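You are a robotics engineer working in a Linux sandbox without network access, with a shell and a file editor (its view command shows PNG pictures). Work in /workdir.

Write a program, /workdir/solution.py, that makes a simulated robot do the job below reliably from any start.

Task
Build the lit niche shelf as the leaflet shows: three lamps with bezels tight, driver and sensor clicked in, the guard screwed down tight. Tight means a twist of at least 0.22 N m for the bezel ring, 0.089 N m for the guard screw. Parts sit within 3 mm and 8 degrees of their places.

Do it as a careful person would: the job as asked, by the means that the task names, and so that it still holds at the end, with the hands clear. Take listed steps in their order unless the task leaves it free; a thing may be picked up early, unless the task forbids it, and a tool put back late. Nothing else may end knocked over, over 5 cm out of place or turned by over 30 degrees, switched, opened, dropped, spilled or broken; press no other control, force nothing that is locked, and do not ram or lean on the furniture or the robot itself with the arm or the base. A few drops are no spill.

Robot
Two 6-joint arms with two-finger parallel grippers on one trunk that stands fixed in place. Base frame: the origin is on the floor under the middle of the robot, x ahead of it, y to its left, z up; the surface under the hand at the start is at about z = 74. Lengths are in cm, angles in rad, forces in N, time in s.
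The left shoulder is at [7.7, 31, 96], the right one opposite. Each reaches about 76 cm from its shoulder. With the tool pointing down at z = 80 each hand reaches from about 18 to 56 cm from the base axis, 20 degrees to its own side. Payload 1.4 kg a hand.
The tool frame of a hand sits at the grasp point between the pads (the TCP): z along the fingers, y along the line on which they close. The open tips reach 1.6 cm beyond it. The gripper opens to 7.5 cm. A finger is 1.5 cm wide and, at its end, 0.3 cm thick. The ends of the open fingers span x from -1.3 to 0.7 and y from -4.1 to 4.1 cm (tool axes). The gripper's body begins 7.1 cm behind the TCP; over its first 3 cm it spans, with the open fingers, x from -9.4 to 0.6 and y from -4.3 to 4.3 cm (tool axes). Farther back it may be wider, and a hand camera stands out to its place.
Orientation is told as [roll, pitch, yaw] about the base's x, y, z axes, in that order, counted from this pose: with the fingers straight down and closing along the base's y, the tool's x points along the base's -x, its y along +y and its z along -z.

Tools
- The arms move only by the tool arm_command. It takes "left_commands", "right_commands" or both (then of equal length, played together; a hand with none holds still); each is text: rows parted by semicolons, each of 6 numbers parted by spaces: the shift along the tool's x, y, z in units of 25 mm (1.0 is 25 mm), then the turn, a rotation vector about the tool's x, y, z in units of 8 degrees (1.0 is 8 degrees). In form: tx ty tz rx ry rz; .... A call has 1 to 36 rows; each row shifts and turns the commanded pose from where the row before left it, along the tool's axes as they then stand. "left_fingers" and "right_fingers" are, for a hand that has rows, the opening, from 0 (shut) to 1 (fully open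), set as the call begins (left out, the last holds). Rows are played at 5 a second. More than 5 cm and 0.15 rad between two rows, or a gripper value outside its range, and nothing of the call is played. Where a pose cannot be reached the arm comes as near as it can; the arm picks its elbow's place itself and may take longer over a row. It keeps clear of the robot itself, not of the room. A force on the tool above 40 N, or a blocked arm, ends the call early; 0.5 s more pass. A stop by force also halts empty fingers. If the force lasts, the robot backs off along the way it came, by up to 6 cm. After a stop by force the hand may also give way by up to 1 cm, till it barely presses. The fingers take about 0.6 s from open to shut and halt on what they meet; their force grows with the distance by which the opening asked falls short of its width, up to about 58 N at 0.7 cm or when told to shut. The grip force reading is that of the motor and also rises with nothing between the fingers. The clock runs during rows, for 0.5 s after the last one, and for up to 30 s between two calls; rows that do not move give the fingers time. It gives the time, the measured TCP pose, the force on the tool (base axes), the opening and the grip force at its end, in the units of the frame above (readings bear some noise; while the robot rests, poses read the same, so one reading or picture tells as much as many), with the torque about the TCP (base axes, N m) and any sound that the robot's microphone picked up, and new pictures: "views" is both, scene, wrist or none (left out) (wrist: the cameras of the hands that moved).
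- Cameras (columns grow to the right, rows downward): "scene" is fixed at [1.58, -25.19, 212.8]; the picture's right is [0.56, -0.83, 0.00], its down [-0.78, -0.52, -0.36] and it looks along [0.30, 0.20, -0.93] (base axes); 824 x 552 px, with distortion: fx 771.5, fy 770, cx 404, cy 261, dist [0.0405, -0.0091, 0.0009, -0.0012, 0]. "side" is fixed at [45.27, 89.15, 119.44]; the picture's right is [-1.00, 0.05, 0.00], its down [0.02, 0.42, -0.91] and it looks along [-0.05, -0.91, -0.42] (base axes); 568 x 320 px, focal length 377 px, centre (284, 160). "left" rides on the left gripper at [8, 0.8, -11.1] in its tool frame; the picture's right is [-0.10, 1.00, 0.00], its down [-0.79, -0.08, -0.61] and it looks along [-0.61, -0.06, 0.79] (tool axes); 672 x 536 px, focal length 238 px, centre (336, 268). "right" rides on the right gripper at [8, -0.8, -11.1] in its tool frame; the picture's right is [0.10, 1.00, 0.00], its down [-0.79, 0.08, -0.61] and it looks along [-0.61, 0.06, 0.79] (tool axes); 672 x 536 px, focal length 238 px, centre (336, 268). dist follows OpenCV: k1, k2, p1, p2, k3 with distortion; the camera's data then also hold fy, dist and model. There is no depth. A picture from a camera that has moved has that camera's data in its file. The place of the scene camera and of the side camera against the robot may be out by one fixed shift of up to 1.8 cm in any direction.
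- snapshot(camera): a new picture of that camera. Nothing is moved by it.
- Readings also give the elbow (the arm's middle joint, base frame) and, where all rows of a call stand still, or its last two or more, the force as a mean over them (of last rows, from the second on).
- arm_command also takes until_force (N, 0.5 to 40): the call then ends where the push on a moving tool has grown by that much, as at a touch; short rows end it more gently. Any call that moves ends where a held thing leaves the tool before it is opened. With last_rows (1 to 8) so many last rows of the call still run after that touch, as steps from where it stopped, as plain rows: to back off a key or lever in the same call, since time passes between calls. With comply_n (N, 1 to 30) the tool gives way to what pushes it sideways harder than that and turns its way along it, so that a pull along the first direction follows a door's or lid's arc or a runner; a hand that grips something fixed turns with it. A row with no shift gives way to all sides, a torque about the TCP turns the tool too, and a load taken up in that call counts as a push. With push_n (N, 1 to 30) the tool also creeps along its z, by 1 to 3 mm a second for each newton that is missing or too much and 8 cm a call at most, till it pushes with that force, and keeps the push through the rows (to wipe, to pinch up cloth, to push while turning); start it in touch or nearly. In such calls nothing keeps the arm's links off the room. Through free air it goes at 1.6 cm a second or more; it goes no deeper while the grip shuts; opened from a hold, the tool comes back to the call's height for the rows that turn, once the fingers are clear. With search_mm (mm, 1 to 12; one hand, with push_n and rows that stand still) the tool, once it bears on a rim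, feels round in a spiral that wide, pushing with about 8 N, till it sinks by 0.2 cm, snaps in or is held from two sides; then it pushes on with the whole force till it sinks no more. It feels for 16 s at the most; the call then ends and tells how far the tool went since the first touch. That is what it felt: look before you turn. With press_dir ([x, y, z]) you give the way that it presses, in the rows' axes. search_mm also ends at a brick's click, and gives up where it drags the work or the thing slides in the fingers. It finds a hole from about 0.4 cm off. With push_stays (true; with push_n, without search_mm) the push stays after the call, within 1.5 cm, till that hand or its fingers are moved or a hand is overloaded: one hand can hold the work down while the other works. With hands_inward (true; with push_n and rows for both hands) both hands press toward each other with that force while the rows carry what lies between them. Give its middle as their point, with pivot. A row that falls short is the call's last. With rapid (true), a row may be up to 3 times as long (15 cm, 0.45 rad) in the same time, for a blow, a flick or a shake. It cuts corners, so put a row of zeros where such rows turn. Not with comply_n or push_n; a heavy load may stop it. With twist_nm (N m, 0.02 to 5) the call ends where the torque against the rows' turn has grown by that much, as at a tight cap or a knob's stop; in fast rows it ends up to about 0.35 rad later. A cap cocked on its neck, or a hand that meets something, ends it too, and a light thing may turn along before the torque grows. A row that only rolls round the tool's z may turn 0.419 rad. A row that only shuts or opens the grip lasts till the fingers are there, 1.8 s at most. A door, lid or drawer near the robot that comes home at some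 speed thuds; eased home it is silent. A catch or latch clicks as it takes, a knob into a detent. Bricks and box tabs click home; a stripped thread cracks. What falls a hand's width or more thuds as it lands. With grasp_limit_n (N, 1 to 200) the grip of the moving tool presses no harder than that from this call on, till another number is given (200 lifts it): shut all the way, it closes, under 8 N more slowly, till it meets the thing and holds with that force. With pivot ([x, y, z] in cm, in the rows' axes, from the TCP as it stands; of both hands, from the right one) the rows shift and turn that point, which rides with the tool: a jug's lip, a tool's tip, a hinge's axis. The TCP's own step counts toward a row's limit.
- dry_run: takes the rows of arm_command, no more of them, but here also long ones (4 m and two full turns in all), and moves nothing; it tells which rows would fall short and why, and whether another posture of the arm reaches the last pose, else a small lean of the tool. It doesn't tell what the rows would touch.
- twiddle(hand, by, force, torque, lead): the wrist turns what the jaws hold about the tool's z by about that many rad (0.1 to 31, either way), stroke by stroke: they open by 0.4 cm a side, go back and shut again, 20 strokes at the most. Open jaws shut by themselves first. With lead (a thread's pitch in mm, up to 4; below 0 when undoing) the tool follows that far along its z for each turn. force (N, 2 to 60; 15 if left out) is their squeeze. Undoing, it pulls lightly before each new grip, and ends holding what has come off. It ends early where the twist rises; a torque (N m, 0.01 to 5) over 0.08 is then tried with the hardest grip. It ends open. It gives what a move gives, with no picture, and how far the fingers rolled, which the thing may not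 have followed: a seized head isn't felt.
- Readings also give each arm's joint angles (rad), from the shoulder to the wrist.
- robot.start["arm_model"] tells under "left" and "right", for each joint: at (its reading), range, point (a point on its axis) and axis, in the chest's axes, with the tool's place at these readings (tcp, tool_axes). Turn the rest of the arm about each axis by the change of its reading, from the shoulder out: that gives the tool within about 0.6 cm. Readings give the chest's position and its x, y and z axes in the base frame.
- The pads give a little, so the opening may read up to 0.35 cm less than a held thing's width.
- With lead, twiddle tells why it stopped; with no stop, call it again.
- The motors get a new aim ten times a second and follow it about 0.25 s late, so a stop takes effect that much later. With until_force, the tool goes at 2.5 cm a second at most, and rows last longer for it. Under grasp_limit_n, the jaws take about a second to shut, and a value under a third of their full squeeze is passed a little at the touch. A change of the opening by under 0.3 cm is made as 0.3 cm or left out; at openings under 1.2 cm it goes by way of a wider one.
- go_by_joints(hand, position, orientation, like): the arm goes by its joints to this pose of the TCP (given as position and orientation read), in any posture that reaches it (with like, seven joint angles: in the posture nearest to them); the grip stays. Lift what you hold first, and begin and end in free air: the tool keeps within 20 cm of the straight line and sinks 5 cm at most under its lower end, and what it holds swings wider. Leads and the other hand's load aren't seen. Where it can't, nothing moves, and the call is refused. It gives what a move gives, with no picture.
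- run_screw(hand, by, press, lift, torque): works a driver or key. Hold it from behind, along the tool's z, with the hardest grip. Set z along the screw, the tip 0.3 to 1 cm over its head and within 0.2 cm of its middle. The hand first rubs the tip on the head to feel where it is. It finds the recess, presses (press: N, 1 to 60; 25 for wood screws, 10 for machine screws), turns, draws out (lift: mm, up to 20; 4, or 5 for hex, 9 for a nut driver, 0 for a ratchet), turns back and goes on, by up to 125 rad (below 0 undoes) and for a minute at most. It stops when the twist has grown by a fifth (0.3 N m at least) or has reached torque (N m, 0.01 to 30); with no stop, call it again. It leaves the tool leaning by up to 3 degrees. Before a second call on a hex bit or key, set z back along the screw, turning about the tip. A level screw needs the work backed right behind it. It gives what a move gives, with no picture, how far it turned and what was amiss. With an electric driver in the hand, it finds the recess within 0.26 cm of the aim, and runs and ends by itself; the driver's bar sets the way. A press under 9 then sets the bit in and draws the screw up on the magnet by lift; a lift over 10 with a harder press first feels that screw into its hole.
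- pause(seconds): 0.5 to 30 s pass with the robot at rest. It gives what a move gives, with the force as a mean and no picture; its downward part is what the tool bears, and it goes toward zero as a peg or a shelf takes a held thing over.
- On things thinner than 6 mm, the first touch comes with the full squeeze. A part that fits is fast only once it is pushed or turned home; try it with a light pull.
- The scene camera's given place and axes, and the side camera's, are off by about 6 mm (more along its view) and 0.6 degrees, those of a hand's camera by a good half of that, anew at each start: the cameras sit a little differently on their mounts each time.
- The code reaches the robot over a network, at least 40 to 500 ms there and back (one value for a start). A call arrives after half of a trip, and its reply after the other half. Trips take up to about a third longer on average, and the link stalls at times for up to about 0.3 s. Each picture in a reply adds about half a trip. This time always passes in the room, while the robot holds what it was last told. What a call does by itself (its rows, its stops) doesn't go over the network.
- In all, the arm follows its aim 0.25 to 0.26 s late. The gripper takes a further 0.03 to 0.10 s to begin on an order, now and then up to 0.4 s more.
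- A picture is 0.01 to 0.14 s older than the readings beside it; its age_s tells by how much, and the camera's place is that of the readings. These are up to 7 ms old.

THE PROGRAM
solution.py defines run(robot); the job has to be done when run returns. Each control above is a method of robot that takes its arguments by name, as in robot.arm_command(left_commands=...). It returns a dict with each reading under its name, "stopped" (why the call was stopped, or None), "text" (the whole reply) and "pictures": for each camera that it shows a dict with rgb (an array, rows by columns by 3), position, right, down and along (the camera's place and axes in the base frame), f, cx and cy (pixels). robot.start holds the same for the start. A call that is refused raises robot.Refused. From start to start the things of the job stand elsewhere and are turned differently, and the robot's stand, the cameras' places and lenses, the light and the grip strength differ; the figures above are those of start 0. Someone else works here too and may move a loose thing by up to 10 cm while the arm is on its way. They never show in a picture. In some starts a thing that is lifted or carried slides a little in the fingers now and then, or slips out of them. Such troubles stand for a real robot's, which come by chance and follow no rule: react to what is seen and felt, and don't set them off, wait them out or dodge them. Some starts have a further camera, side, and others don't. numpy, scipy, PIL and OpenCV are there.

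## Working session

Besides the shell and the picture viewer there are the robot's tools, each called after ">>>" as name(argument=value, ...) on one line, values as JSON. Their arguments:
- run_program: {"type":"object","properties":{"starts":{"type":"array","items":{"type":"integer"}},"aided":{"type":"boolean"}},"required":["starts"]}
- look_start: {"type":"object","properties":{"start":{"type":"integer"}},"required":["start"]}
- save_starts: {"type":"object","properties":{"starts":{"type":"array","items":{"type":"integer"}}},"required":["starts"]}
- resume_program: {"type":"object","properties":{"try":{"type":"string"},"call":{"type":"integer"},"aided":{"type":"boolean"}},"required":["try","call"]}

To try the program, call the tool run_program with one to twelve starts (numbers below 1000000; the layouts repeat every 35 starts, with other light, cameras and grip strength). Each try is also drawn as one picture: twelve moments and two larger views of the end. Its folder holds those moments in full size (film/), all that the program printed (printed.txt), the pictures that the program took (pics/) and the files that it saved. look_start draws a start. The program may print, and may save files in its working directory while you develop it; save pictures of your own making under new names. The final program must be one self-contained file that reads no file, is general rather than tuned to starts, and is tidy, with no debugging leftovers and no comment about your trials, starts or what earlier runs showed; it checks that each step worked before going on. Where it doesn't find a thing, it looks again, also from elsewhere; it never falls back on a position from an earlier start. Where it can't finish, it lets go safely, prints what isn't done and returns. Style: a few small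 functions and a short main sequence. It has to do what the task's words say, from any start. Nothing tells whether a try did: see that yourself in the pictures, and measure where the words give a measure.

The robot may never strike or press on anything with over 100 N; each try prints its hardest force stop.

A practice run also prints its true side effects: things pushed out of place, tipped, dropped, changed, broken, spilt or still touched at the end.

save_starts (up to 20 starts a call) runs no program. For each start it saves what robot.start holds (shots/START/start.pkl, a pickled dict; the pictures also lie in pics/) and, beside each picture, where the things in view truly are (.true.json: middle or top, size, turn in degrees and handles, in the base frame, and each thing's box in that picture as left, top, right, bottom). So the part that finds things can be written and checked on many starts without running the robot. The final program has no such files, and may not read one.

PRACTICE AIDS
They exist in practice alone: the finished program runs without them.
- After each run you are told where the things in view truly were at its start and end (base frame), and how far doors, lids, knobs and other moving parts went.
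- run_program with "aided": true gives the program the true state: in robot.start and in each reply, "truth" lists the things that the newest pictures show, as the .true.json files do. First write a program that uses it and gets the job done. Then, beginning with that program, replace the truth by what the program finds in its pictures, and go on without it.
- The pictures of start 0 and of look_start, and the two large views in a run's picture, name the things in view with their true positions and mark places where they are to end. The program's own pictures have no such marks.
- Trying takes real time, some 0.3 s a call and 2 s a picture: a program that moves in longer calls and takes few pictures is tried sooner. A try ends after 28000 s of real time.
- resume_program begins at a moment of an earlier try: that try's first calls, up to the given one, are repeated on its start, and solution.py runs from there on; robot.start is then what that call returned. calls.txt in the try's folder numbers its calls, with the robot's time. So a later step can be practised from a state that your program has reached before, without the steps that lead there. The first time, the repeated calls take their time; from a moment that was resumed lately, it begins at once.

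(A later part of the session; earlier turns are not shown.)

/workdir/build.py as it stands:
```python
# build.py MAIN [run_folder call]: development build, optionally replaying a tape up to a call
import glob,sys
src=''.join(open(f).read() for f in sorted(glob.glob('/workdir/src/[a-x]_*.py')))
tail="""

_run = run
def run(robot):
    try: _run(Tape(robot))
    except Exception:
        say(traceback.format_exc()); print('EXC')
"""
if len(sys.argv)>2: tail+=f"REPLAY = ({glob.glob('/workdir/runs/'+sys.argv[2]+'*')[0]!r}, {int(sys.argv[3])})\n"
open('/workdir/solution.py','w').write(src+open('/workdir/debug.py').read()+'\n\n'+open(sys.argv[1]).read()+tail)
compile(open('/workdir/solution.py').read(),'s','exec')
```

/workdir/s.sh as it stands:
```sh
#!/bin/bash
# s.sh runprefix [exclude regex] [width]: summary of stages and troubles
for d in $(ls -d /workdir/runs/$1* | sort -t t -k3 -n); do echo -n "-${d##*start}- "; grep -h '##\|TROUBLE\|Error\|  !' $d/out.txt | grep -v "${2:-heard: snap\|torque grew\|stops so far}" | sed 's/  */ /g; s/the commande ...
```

>>> run_program(starts=[1,2,3,4,5,7,8,9,13,16,20,28], aided=true)

```text
start 1: the program ran to its end; ended at 1328 s after 495 calls; force stops 0; side effects: niche screw1 is still touched; picture: runs/040_start1/film.png
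truly, at the start (base frame, cm): niche shelf middle [36.1, 4.7, 75.4], turned -86.0 degrees; lamp housing middle [21.6, 46.4, 76.3], turned -97.0 degrees; light module middle [37.2, 45.0, 76.2], turned -90.0 degrees; diffuser middle [51.9, 46.2, 75.2], turned -177.0 degrees; lamp housing middle [42.6, 26.8, 76.2], turned 95.0 degrees; light module middle [53.2, 36.5, 75.2], turned -42.0 degrees; diffuser middle [45.2, 36.0, 75.5], turned -90.0 degrees; lamp housing middle [27.5, 27.0, 76.2], turned -90.0 degrees; light module middle [34.8, 26.6, 76.1], turned -15.0 degrees; diffuser middle [62.3, 27.9, 74.6], turned 95.0 degrees; driver guard middle [41.1, -22.8, 75.5], turned -90.0 degrees; bezel ring middle [26.0, -17.0, 76.0], turned -90.0 degrees; bezel ring middle [50.6, -10.4, 75.6], turned 85.0 degrees; bezel ring middle [21.5, -39.2, 75.7], turned 128.0 degrees; plug-in driver middle [34.0, -20.8, 76.6], turned -90.0 degrees; touch sensor middle [24.3, -25.0, 76.0], turned -169.0 degrees
truly, at the end (base frame, cm): niche shelf middle [32.4, 5.1, 75.4], turned -89.0 degrees; lamp housing middle [21.6, 46.4, 76.3], turned -97.0 degrees; light module middle [37.2, 45.0, 76.2], turned -90.0 degrees; diffuser middle [51.9, 46.2, 75.2], turned -177.0 degrees; lamp housing middle [42.6, 26.8, 76.2], turned 95.0 degrees; light module middle [53.2, 36.5, 75.2], turned -42.0 degrees; diffuser middle [45.2, 36.0, 75.5], turned -90.0 degrees; lamp housing middle [27.5, 27.0, 76.2], turned -90.0 degrees; light module middle [34.8, 26.6, 76.1], turned -15.0 degrees; diffuser middle [62.3, 27.9, 74.6], turned 95.0 degrees; driver guard middle [37.1, 8.3, 77.4], turned -89.0 degrees; bezel ring middle [26.0, -17.0, 76.0], turned -90.0 degrees; bezel ring middle [50.6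, -10.4, 75.6], turned 85.0 degrees; bezel ring middle [21.5, -39.2, 75.7], turned 128.0 degrees; plug-in driver middle [37.1, 8.3, 76.2], turned -89.0 degrees; touch sensor middle [24.3, -25.0, 76.0], turned -169.0 degrees
EXC

start 2: the program ran to its end; ended at 743 s after 316 calls; force stops 1, the hardest at 40 N; side effects: niche screw1 is still touched; picture: runs/040_start2/film.png
truly, at the start (base frame, cm): niche shelf middle [43.2, 0.5, 75.4], turned -4.0 degrees; lamp housing middle [32.4, 44.2, 76.2], turned -90.0 degrees; light module middle [42.2, 44.1, 76.2], turned -90.0 degrees; diffuser middle [59.5, 43.6, 74.6], turned 178.0 degrees; lamp housing middle [32.4, 35.2, 76.2], turned -90.0 degrees; light module middle [42.1, 35.1, 76.2], turned -90.0 degrees; diffuser middle [52.2, 35.5, 75.5], turned -61.0 degrees; lamp housing middle [32.3, 26.2, 76.2], turned -90.0 degrees; light module middle [43.2, 23.2, 76.1], turned 98.0 degrees; diffuser middle [57.4, 25.8, 75.1], turned 126.0 degrees; driver guard middle [46.1, -22.8, 75.5], turned -90.0 degrees; bezel ring middle [32.5, -14.5, 76.0], turned 100.0 degrees; bezel ring middle [31.0, -26.0, 76.0], turned -90.0 degrees; bezel ring middle [26.8, -39.7, 75.7], turned 9.0 degrees; plug-in driver middle [39.0, -20.8, 76.6], turned -90.0 degrees; touch sensor middle [42.2, -37.8, 76.0], turned -22.0 degrees
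truly, at the end (base frame, cm): niche shelf middle [31.9, 5.6, 75.4], turned 90.0 degrees; lamp housing middle [32.4, 44.2, 76.2], turned -90.0 degrees; light module middle [42.2, 44.1, 76.2], turned -90.0 degrees; diffuser middle [59.5, 43.6, 74.6], turned 178.0 degrees; lamp housing middle [32.4, 35.2, 76.2], turned -90.0 degrees; light module middle [42.1, 35.1, 76.2], turned -90.0 degrees; diffuser middle [52.2, 35.5, 75.5], turned -61.0 degrees; lamp housing middle [32.3, 26.2, 76.2], turned -90.0 degrees; light module middle [43.2, 23.2, 76.1], turned 98.0 degrees; diffuser middle [57.4, 25.8, 75.1], turned 126.0 degrees; driver guard middle [27.0, 2.4, 77.4], turned -90.0 degrees; bezel ring middle [32.5, -14.5, 76.0], turned 101.0 degrees; bezel ring middle [31.0, -26.0, 76.0], turned -90.0 degrees; bezel ring middle [26.8, -39.7, 75.7], turned 9.0 degrees; plug-in driver middle [27.1, 2.4, 76.2], turned 90.0 degrees; touch sensor middle [42.2, -37.8, 76.0], turned -22.0 degrees
EXC

start 3: the program ran to its end; ended at 952 s after 356 calls; force stops 0; side effects: niche screw0 is still touched; picture: runs/040_start3/film.png
truly, at the start (base frame, cm): niche shelf middle [43.4, 1.5, 75.4], turned -2.0 degrees; lamp housing middle [20.3, 42.2, 75.8], turned 110.0 degrees; light module middle [37.4, 39.0, 76.2], turned 83.0 degrees; diffuser middle [50.1, 39.1, 75.5], turned 66.0 degrees; lamp housing middle [27.5, 31.0, 76.2], turned -90.0 degrees; light module middle [37.2, 31.0, 76.2], turned -90.0 degrees; diffuser middle [45.2, 31.0, 75.5], turned -90.0 degrees; lamp housing middle [27.5, 22.0, 76.2], turned -90.0 degrees; light module middle [37.2, 18.0, 75.9], turned -12.0 degrees; diffuser middle [58.3, 19.6, 74.6], turned 152.0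 degrees; driver guard middle [41.1, -27.8, 75.5], turned -90.0 degrees; bezel ring middle [26.8, -15.7, 75.6], turned 66.0 degrees; bezel ring middle [26.0, -31.0, 76.0], turned -90.0 degrees; bezel ring middle [22.3, -41.0, 76.0], turned -104.0 degrees; plug-in driver middle [34.0, -25.8, 76.6], turned -90.0 degrees; touch sensor middle [49.6, -44.6, 75.1], turned 135.0 degrees
truly, at the end (base frame, cm): niche shelf middle [32.0, 1.5, 75.4], turned 90.0 degrees; lamp housing middle [20.3, 42.2, 75.8], turned 110.0 degrees; light module middle [37.4, 39.0, 76.2], turned 83.0 degrees; diffuser middle [50.1, 39.1, 75.5], turned 66.0 degrees; lamp housing middle [27.5, 31.0, 76.2], turned -90.0 degrees; light module middle [37.2, 31.0, 76.2], turned -90.0 degrees; diffuser middle [45.2, 31.0, 75.5], turned -90.0 degrees; lamp housing middle [27.5, 22.0, 76.2], turned -90.0 degrees; light module middle [32.2, 54.3, 75.2], turned -180.0 degrees; diffuser middle [58.3, 19.6, 74.6], turned 152.0 degrees; driver guard middle [27.1, -1.6, 77.4], turned -90.0 degrees; bezel ring middle [35.1, -50.4, 75.1], turned -79.0 degrees; bezel ring middle [26.0, -31.0, 76.0], turned -90.0 degrees; bezel ring middle [22.3, -41.0, 76.0], turned -104.0 degrees; plug-in driver middle [27.2, -1.6, 76.2], turned 90.0 degrees; touch sensor middle [49.6, -44.6, 75.1], turned 135.0 degrees
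EXC

start 4: the program ran to its end; ended at 863 s after 290 calls; force stops 1, the hardest at 40 N; side effects: niche screw0 is still touched; picture: runs/040_start4/film.png
truly, at the start (base frame, cm): niche shelf middle [46.4, 7.1, 75.4], turned 13.0 degrees; lamp housing middle [38.3, 52.3, 76.2], turned -92.0 degrees; light module middle [47.1, 52.6, 76.2], turned -2.0 degrees; diffuser middle [58.6, 49.5, 75.5], turned 15.0 degrees; lamp housing middle [38.0, 43.3, 76.2], turned -91.0 degrees; light module middle [47.8, 43.0, 76.2], turned -91.0 degrees; diffuser middle [55.7, 40.6, 75.5], turned 98.0 degrees; lamp housing middle [37.8, 34.3, 76.2], turned -91.0 degrees; light module middle [47.6, 34.0, 76.2], turned -91.0 degrees; diffuser middle [60.4, 29.9, 75.2], turned -88.0 degrees; driver guard middle [52.3, -18.6, 75.5], turned -91.0 degrees; bezel ring middle [38.3, -12.3, 76.0], turned -156.0 degrees; bezel ring middle [37.2, -21.6, 76.0], turned -91.0 degrees; bezel ring middle [40.4, -35.0, 75.9], turned 64.0 degrees; plug-in driver middle [45.3, -16.5, 76.6], turned -91.0 degrees; touch sensor middle [42.7, -26.7, 76.0], turned 117.0 degrees
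truly, at the end (base frame, cm): niche shelf middle [33.6, 11.9, 75.4], turned 91.0 degrees; lamp housing middle [38.3, 52.3, 76.2], turned -92.0 degrees; light module middle [47.1, 52.6, 76.2], turned -2.0 degrees; diffuser middle [58.6, 49.5, 75.5], turned 15.0 degrees; lamp housing middle [38.0, 43.3, 76.2], turned -91.0 degrees; light module middle [47.8, 43.0, 76.2], turned -91.0 degrees; diffuser middle [55.7, 40.6, 75.5], turned 98.0 degrees; lamp housing middle [37.8, 34.3, 76.2], turned -91.0 degrees; light module middle [47.6, 34.0, 76.2], turned -91.0 degrees; diffuser middle [60.4, 29.9, 75.2], turned -88.0 degrees; driver guard middle [28.8, 8.6, 77.4], turned -89.0 degrees; bezel ring middle [38.3, -12.3, 76.0], turned -156.0 degrees; bezel ring middle [37.2, -21.6, 76.0], turned -91.0 degrees; bezel ring middle [40.4, -35.0, 75.9], turned 64.0 degrees; plug-in driver middle [28.9, 8.6, 76.2], turned 91.0 degrees; touch sensor middle [42.7, -26.7, 76.0], turned 117.0 degrees
EXC

start 5: the program ran to its end; ended at 508 s after 188 calls; force stops 0; side effects: none; picture: runs/040_start5/film.png
truly, at the start (base frame, cm): niche shelf middle [58.1, -3.7, 75.4], turned -171.0 degrees; lamp housing middle [40.8, 39.7, 76.2], turned -86.0 degrees; light module middle [55.2, 43.3, 76.1], turned 122.0 degrees; diffuser middle [75.5, 28.8, 74.6], turned -18.0 degrees; lamp housing middle [41.4, 30.7, 76.2], turned -86.0 degrees; light module middle [51.2, 31.4, 76.2], turned -86.0 degrees; diffuser middle [59.1, 32.0, 75.5], turned -86.0 degrees; lamp housing middle [42.1, 21.8, 76.2], turned -86.0 degrees; light module middle [51.8, 22.5, 76.2], turned -86.0 degrees; diffuser middle [66.2, 17.4, 74.6], turned -51.0 degrees; driver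 guard middle [56.3, -27.7, 75.5], turned -90.0 degrees; bezel ring middle [41.1, -22.0, 76.0], turned -90.0 degrees; bezel ring middle [41.2, -31.0, 76.0], turned -90.0 degrees; bezel ring middle [36.5, -44.0, 75.7], turned 21.0 degrees; plug-in driver middle [49.1, -25.7, 76.6], turned -90.0 degrees; touch sensor middle [47.8, -42.1, 76.0], turned 51.0 degrees
truly, at the end (base frame, cm): niche shelf middle [38.1, 0.3, 75.4], turned 90.0 degrees; lamp housing middle [40.8, 39.7, 76.2], turned -86.0 degrees; light module middle [55.2, 43.3, 76.1], turned 122.0 degrees; diffuser middle [75.5, 28.8, 74.6], turned -18.0 degrees; lamp housing middle [41.4, 30.7, 76.2], turned -86.0 degrees; light module middle [51.2, 31.4, 76.2], turned -86.0 degrees; diffuser middle [59.1, 32.0, 75.5], turned -86.0 degrees; lamp housing middle [42.1, 21.8, 76.2], turned -86.0 degrees; light module middle [51.8, 22.5, 76.2], turned -86.0 degrees; diffuser middle [66.2, 17.4, 74.6], turned -51.0 degrees; driver guard middle [56.3, -27.7, 75.5], turned -90.0 degrees; bezel ring middle [41.1, -22.0, 76.0], turned -89.0 degrees; bezel ring middle [41.2, -31.0, 76.0], turned -90.0 degrees; bezel ring middle [36.5, -44.0, 75.7], turned 21.0 degrees; plug-in driver middle [47.1, -24.1, 76.9], turned -73.0 degrees; touch sensor middle [47.8, -42.1, 76.0], turned 51.0 degrees

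start 7: the program ran to its end; ended at 719 s after 272 calls; force stops 0; side effects: niche screw0 is still touched; picture: runs/040_start7/film.png
truly, at the start (base frame, cm): niche shelf middle [44.6, 12.7, 75.4], turned 10.0 degrees; lamp housing middle [36.5, 48.3, 76.2], turned -88.0 degrees; light module middle [46.2, 48.7, 76.2], turned -88.0 degrees; diffuser middle [58.1, 49.9, 75.5], turned -122.0 degrees; lamp housing middle [36.8, 39.4, 76.2], turned -88.0 degrees; light module middle [46.5, 39.7, 76.2], turned -88.0 degrees; diffuser middle [54.5, 39.9, 75.5], turned -88.0 degrees; lamp housing middle [37.1, 30.4, 76.2], turned -88.0 degrees; light module middle [45.8, 26.8, 75.8], turned 179.0 degrees; diffuser middle [66.6, 34.4, 74.6], turned 46.0 degrees; driver guard middle [51.1, -17.8, 75.5], turned -90.0 degrees; bezel ring middle [36.0, -12.0, 76.0], turned -90.0 degrees; bezel ring middle [36.5, -22.4, 76.0], turned -90.0 degrees; bezel ring middle [34.2, -31.5, 76.0], turned 80.0 degrees; plug-in driver middle [44.0, -15.8, 76.6], turned -90.0 degrees; touch sensor middle [44.8, -38.5, 75.1], turned 165.0 degrees
truly, at the end (base frame, cm): niche shelf middle [33.2, 9.2, 75.4], turned 91.0 degrees; lamp housing middle [36.5, 48.4, 76.2], turned -88.0 degrees; light module middle [46.2, 48.7, 76.2], turned -88.0 degrees; diffuser middle [58.1, 49.9, 75.5], turned -122.0 degrees; lamp housing middle [36.8, 39.4, 76.2], turned -88.0 degrees; light module middle [46.5, 39.7, 76.2], turned -88.0 degrees; diffuser middle [54.5, 39.9, 75.5], turned -88.0 degrees; lamp housing middle [37.1, 30.4, 76.2], turned -88.0 degrees; light module middle [40.6, 26.6, 75.8], turned -180.0 degrees; diffuser middle [66.6, 34.4, 74.6], turned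 46.0 degrees; driver guard middle [28.4, 5.9, 77.4], turned -89.0 degrees; bezel ring middle [36.0, -12.0, 76.0], turned -90.0 degrees; bezel ring middle [36.5, -22.4, 76.0], turned -90.0 degrees; bezel ring middle [34.2, -31.5, 76.0], turned 80.0 degrees; plug-in driver middle [28.5, 5.9, 76.2], turned 91.0 degrees; touch sensor middle [44.8, -38.5, 75.1], turned 165.0 degrees
EXC

start 8: the program ran to its end; ended at 838 s after 354 calls; force stops 0; side effects: niche screw1 is still touched; picture: runs/040_start8/film.png
truly, at the start (base frame, cm): niche shelf middle [45.8, -0.8, 75.4], turned -89.0 degrees; lamp housing middle [32.0, 44.4, 76.1], turned -117.0 degrees; light module middle [47.8, 44.1, 75.8], turned -171.0 degrees; diffuser middle [55.2, 40.0, 75.5], turned -90.0 degrees; lamp housing middle [37.5, 31.0, 76.2], turned -90.0 degrees; light module middle [56.5, 33.3, 76.1], turned 100.0 degrees; diffuser middle [53.7, 24.6, 75.5], turned -103.0 degrees; lamp housing middle [37.5, 22.0, 76.2], turned -90.0 degrees; light module middle [59.3, 14.2, 75.2], turned -146.0 degrees; diffuser middle [67.7, 21.9, 74.6], turned 164.0 degrees; driver guard middle [51.1, -33.8, 75.5], turned 97.0 degrees; bezel ring middle [60.3, -15.3, 75.1], turned 116.0 degrees; bezel ring middle [36.0, -31.0, 76.0], turned -90.0 degrees; bezel ring middle [34.0, -44.2, 75.9], turned -29.0 degrees; plug-in driver middle [44.0, -25.8, 76.6], turned -90.0 degrees; touch sensor middle [33.1, -37.1, 76.0], turned -36.0 degrees
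truly, at the end (base frame, cm): niche shelf middle [34.3, 0.1, 75.4], turned -92.0 degrees; lamp housing middle [32.0, 44.4, 76.1], turned -117.0 degrees; light module middle [47.8, 44.1, 75.8], turned -171.0 degrees; diffuser middle [55.2, 40.0, 75.5], turned -90.0 degrees; lamp housing middle [37.5, 31.0, 76.2], turned -90.0 degrees; light module middle [56.5, 33.3, 76.1], turned 100.0 degrees; diffuser middle [53.7, 24.6, 75.5], turned -103.0 degrees; lamp housing middle [37.5, 22.0, 76.2], turned -90.0 degrees; light module middle [59.3, 14.2, 75.2], turned -146.0 degrees; diffuser middle [67.7, 21.9, 74.6], turned 164.0 degrees; driver guard middle [39.3, 3.2, 77.4], turned -92.0 degrees; bezel ring middle [60.3, -15.3, 75.1], turned 116.0 degrees; bezel ring middle [36.0, -31.0, 76.0], turned -90.0 degrees; bezel ring middle [34.0, -44.2, 75.9], turned -30.0 degrees; plug-in driver middle [39.2, 3.1, 76.2], turned -92.0 degrees; touch sensor middle [33.1, -37.1, 76.0], turned -36.0 degrees
EXC

start 9: the program ran to its end; ended at 739 s after 244 calls; force stops 0; side effects: niche screw0 is still touched; picture: runs/040_start9/film.png
truly, at the start (base frame, cm): niche shelf middle [49.2, 6.3, 75.4], turned -5.0 degrees; lamp housing middle [37.7, 50.9, 76.2], turned -90.0 degrees; light module middle [47.5, 50.8, 76.2], turned -90.0 degrees; diffuser middle [60.2, 50.6, 75.5], turned 119.0 degrees; lamp housing middle [37.7, 41.9, 76.2], turned -90.0 degrees; light module middle [47.3, 43.9, 76.2], turned 81.0 degrees; diffuser middle [58.8, 41.0, 75.5], turned -18.0 degrees; lamp housing middle [37.6, 32.9, 76.2], turned -90.0 degrees; light module middle [62.4, 24.9, 75.2], turned 14.0 degrees; diffuser middle [55.4, 32.8, 75.5],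 turned -90.0 degrees; driver guard middle [50.3, -22.2, 75.5], turned -82.0 degrees; bezel ring middle [36.0, -12.0, 76.0], turned -90.0 degrees; bezel ring middle [37.0, -20.0, 76.0], turned -66.0 degrees; bezel ring middle [33.6, -33.8, 75.8], turned -143.0 degrees; plug-in driver middle [44.0, -15.8, 76.6], turned -90.0 degrees; touch sensor middle [41.8, -32.4, 76.0], turned -95.0 degrees
truly, at the end (base frame, cm): niche shelf middle [34.2, 11.3, 75.4], turned 90.0 degrees; lamp housing middle [37.7, 50.9, 76.2], turned -90.0 degrees; light module middle [47.5, 50.8, 76.2], turned -90.0 degrees; diffuser middle [60.2, 50.6, 75.5], turned 119.0 degrees; lamp housing middle [37.7, 41.9, 76.2], turned -90.0 degrees; light module middle [47.3, 43.9, 76.2], turned 81.0 degrees; diffuser middle [58.8, 41.0, 75.5], turned -18.0 degrees; lamp housing middle [37.6, 32.9, 76.2], turned -90.0 degrees; light module middle [62.4, 24.9, 75.2], turned 14.0 degrees; diffuser middle [55.4, 32.8, 75.5], turned -90.0 degrees; driver guard middle [29.4, 8.2, 77.4], turned -89.0 degrees; bezel ring middle [36.0, -12.0, 76.0], turned -90.0 degrees; bezel ring middle [37.0, -20.0, 76.0], turned -65.0 degrees; bezel ring middle [33.6, -33.8, 75.8], turned -143.0 degrees; plug-in driver middle [29.4, 8.1, 76.2], turned 90.0 degrees; touch sensor middle [41.8, -32.4, 76.0], turned -95.0 degrees
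EXC

start 13: the program ran to its end; ended at 880 s after 323 calls; force stops 0; side effects: none; picture: runs/040_start13/film.png
truly, at the start (base frame, cm): niche shelf middle [41.2, 2.7, 75.4], turned -160.0 degrees; lamp housing middle [32.5, 45.0, 76.2], turned -90.0 degrees; light module middle [40.9, 49.2, 75.5], turned 75.0 degrees; diffuser middle [50.2, 45.0, 75.5], turned -90.0 degrees; lamp housing middle [32.5, 36.0, 76.2], turned -90.0 degrees; light module middle [40.6, 33.2, 76.1], turned -147.0 degrees; diffuser middle [52.2, 35.6, 75.5], turned -9.0 degrees; lamp housing middle [32.5, 27.0, 76.2], turned -90.0 degrees; light module middle [42.2, 27.0, 76.2], turned -90.0 degrees; diffuser middle [64.4, 30.9, 74.6], turned -92.0 degrees; driver guard middle [46.1, -22.8, 75.5], turned -90.0 degrees; bezel ring middle [31.0, -17.0, 76.0], turned -90.0 degrees; bezel ring middle [31.0, -26.0, 76.0], turned -90.0 degrees; bezel ring middle [27.6, -35.2, 76.0], turned -13.0 degrees; plug-in driver middle [38.4, -24.2, 76.6], turned -107.0 degrees; touch sensor middle [25.6, -24.2, 75.1], turned -6.0 degrees
truly, at the end (base frame, cm): niche shelf middle [31.9, 4.5, 75.4], turned 87.0 degrees; lamp housing middle [32.5, 45.0, 76.2], turned -90.0 degrees; light module middle [40.9, 49.2, 75.5], turned 75.0 degrees; diffuser middle [50.2, 45.0, 75.5], turned -90.0 degrees; lamp housing middle [32.5, 36.0, 76.2], turned -90.0 degrees; light module middle [40.6, 33.2, 76.1], turned -147.0 degrees; diffuser middle [52.2, 35.6, 75.5], turned -9.0 degrees; lamp housing middle [32.5, 27.0, 76.2], turned -90.0 degrees; light module middle [42.2, 27.0, 76.2], turned -90.0 degrees; diffuser middle [64.4, 30.9, 74.6], turned -92.0 degrees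; driver guard middle [26.9, 1.4, 77.4], turned -92.0 degrees; bezel ring middle [31.0, -17.4, 76.0], turned -89.0 degrees; bezel ring middle [31.1, -26.4, 76.0], turned -90.0 degrees; bezel ring middle [27.8, -35.6, 76.0], turned -12.0 degrees; plug-in driver middle [27.0, 1.5, 76.2], turned 87.0 degrees; touch sensor middle [25.6, -24.2, 75.1], turned -6.0 degrees

start 16: the program ran to its end; ended at 1450 s after 620 calls; force stops 0; side effects: niche screw0 is still touched; picture: runs/040_start16/film.png
truly, at the start (base frame, cm): niche shelf middle [33.7, 4.5, 75.4], turned -88.0 degrees; lamp housing middle [27.3, 47.6, 76.2], turned -90.0 degrees; light module middle [38.0, 45.5, 76.1], turned 177.0 degrees; diffuser middle [52.2, 43.3, 75.1], turned -137.0 degrees; lamp housing middle [27.3, 38.7, 76.2], turned -90.0 degrees; light module middle [37.1, 38.7, 76.2], turned -90.0 degrees; diffuser middle [45.1, 38.7, 75.5], turned -90.0 degrees; lamp housing middle [27.4, 29.7, 76.2], turned -90.0 degrees; light module middle [37.1, 29.7, 76.2], turned -90.0 degrees; diffuser middle [49.3, 26.3, 75.2], turned -125.0 degrees; driver guard middle [41.2, -25.5, 75.5], turned -89.0 degrees; bezel ring middle [26.0, -17.0, 76.0], turned -90.0 degrees; bezel ring middle [26.0, -26.0, 76.0], turned -90.0 degrees; bezel ring middle [27.9, -34.4, 76.0], turned -167.0 degrees; plug-in driver middle [34.0, -20.8, 76.6], turned -90.0 degrees; touch sensor middle [41.3, -37.6, 76.0], turned -137.0 degrees
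truly, at the end (base frame, cm): niche shelf middle [43.4, 6.2, 75.4], turned -40.0 degrees; lamp housing middle [27.3, 47.6, 76.2], turned -90.0 degrees; light module middle [38.0, 45.5, 76.1], turned 177.0 degrees; diffuser middle [52.2, 43.3, 75.1], turned -137.0 degrees; lamp housing middle [27.3, 38.7, 76.2], turned -90.0 degrees; light module middle [37.1, 38.7, 76.2], turned -90.0 degrees; diffuser middle [45.1, 38.7, 75.5], turned -90.0 degrees; lamp housing middle [27.4, 29.7, 76.2], turned -90.0 degrees; light module middle [37.1, 29.7, 76.2], turned -90.0 degrees; diffuser middle [49.3, 26.3, 75.2], turned -125.0 degrees; driver guard middle [43.9, 12.0, 77.4], turned -40.0 degrees; bezel ring middle [26.0, -17.0, 76.0], turned -90.0 degrees; bezel ring middle [26.0, -26.0, 76.0], turned -90.0 degrees; bezel ring middle [27.9, -34.4, 76.0], turned -167.0 degrees; plug-in driver middle [44.0, 12.0, 76.2], turned -40.0 degrees; touch sensor middle [41.3, -37.6, 76.0], turned -137.0 degrees
EXC

start 20: the program ran to its end; ended at 761 s after 313 calls; force stops 0; side effects: none; picture: runs/040_start20/film.png
truly, at the start (base frame, cm): niche shelf middle [48.5, 9.6, 75.4], turned 0.0 degrees; lamp housing middle [30.9, 52.6, 76.0], turned -45.0 degrees; light module middle [46.1, 55.5, 75.2], turned 136.0 degrees; diffuser middle [59.7, 51.2, 75.5], turned -170.0 degrees; lamp housing middle [37.5, 41.0, 76.2], turned -90.0 degrees; light module middle [46.7, 37.6, 76.1], turned -7.0 degrees; diffuser middle [55.2, 41.0, 75.5], turned -90.0 degrees; lamp housing middle [37.5, 32.0, 76.2], turned -90.0 degrees; light module middle [50.8, 25.0, 75.2], turned 125.0 degrees; diffuser middle [71.8, 35.6, 74.6], turned -143.0 degrees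; driver guard middle [52.1, -22.9, 75.5], turned 86.0 degrees; bezel ring middle [36.2, -5.0, 75.1], turned -163.0 degrees; bezel ring middle [36.0, -21.0, 76.0], turned -90.0 degrees; bezel ring middle [33.2, -32.5, 75.9], turned 15.0 degrees; plug-in driver middle [44.0, -15.8, 76.6], turned -90.0 degrees; touch sensor middle [57.1, -38.0, 75.1], turned -102.0 degrees
truly, at the end (base frame, cm): niche shelf middle [33.1, 9.4, 75.4], turned 92.0 degrees; lamp housing middle [30.9, 52.6, 76.0], turned -45.0 degrees; light module middle [46.1, 55.5, 75.2], turned 136.0 degrees; diffuser middle [59.7, 51.2, 75.5], turned -170.0 degrees; lamp housing middle [37.5, 41.0, 76.2], turned -90.0 degrees; light module middle [46.7, 37.6, 76.1], turned -7.0 degrees; diffuser middle [55.2, 41.0, 75.5], turned -90.0 degrees; lamp housing middle [37.5, 32.0, 76.2], turned -90.0 degrees; light module middle [50.8, 25.0, 75.2], turned 125.0 degrees; diffuser middle [71.8, 35.6, 74.6], turned -143.0 degrees; driver guard middle [28.4, 6.2, 77.4], turned 92.0 degrees; bezel ring middle [34.7, -46.3, 75.1], turned 20.0 degrees; bezel ring middle [36.1, -20.5, 76.0], turned -90.0 degrees; bezel ring middle [33.2, -32.2, 75.9], turned 17.0 degrees; plug-in driver middle [28.4, 6.1, 76.2], turned 92.0 degrees; touch sensor middle [57.1, -38.0, 75.1], turned -102.0 degrees

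start 28: the program ran to its end; ended at 841 s after 313 calls; force stops 0; side effects: niche screw1 is still touched; picture: runs/040_start28/film.png
truly, at the start (base frame, cm): niche shelf middle [50.0, 6.0, 75.4], turned 17.0 degrees; lamp housing middle [37.9, 44.3, 76.2], turned -85.0 degrees; light module middle [49.5, 41.1, 76.1], turned 173.0 degrees; diffuser middle [61.5, 44.2, 75.4], turned -82.0 degrees; lamp housing middle [38.7, 35.3, 76.2], turned -85.0 degrees; light module middle [45.9, 34.4, 76.1], turned 0.0 degrees; diffuser middle [61.5, 34.9, 75.5], turned 12.0 degrees; lamp housing middle [39.5, 26.4, 76.2], turned -85.0 degrees; light module middle [49.2, 27.2, 76.2], turned -85.0 degrees; diffuser middle [59.1, 26.9, 75.5], turned -34.0 degrees; driver guard middle [51.1, -22.8, 75.5], turned -90.0 degrees; bezel ring middle [36.0, -17.0, 76.0], turned -90.0 degrees; bezel ring middle [36.0, -26.0, 76.0], turned -90.0 degrees; bezel ring middle [39.8, -37.8, 76.0], turned 67.0 degrees; plug-in driver middle [44.0, -20.8, 76.6], turned -90.0 degrees; touch sensor middle [48.1, -37.5, 76.0], turned -178.0 degrees
truly, at the end (base frame, cm): niche shelf middle [34.0, 5.0, 75.4], turned 91.0 degrees; lamp housing middle [37.9, 44.3, 76.2], turned -85.0 degrees; light module middle [49.5, 41.1, 76.1], turned 173.0 degrees; diffuser middle [61.5, 44.2, 75.4], turned -82.0 degrees; lamp housing middle [38.7, 35.3, 76.2], turned -85.0 degrees; light module middle [45.9, 34.4, 76.1], turned 0.0 degrees; diffuser middle [61.5, 34.9, 75.5], turned 12.0 degrees; lamp housing middle [39.5, 26.4, 76.2], turned -85.0 degrees; light module middle [49.2, 27.2, 76.2], turned -85.0 degrees; diffuser middle [59.1, 26.9, 75.5], turned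 -34.0 degrees; driver guard middle [29.1, 1.8, 77.4], turned -89.0 degrees; bezel ring middle [36.0, -17.0, 76.0], turned -90.0 degrees; bezel ring middle [36.0, -26.0, 76.0], turned -90.0 degrees; bezel ring middle [39.8, -37.8, 76.0], turned 67.0 degrees; plug-in driver middle [29.2, 1.7, 76.2], turned 91.0 degrees; touch sensor middle [48.1, -37.5, 76.0], turned -178.0 degrees
EXC
```

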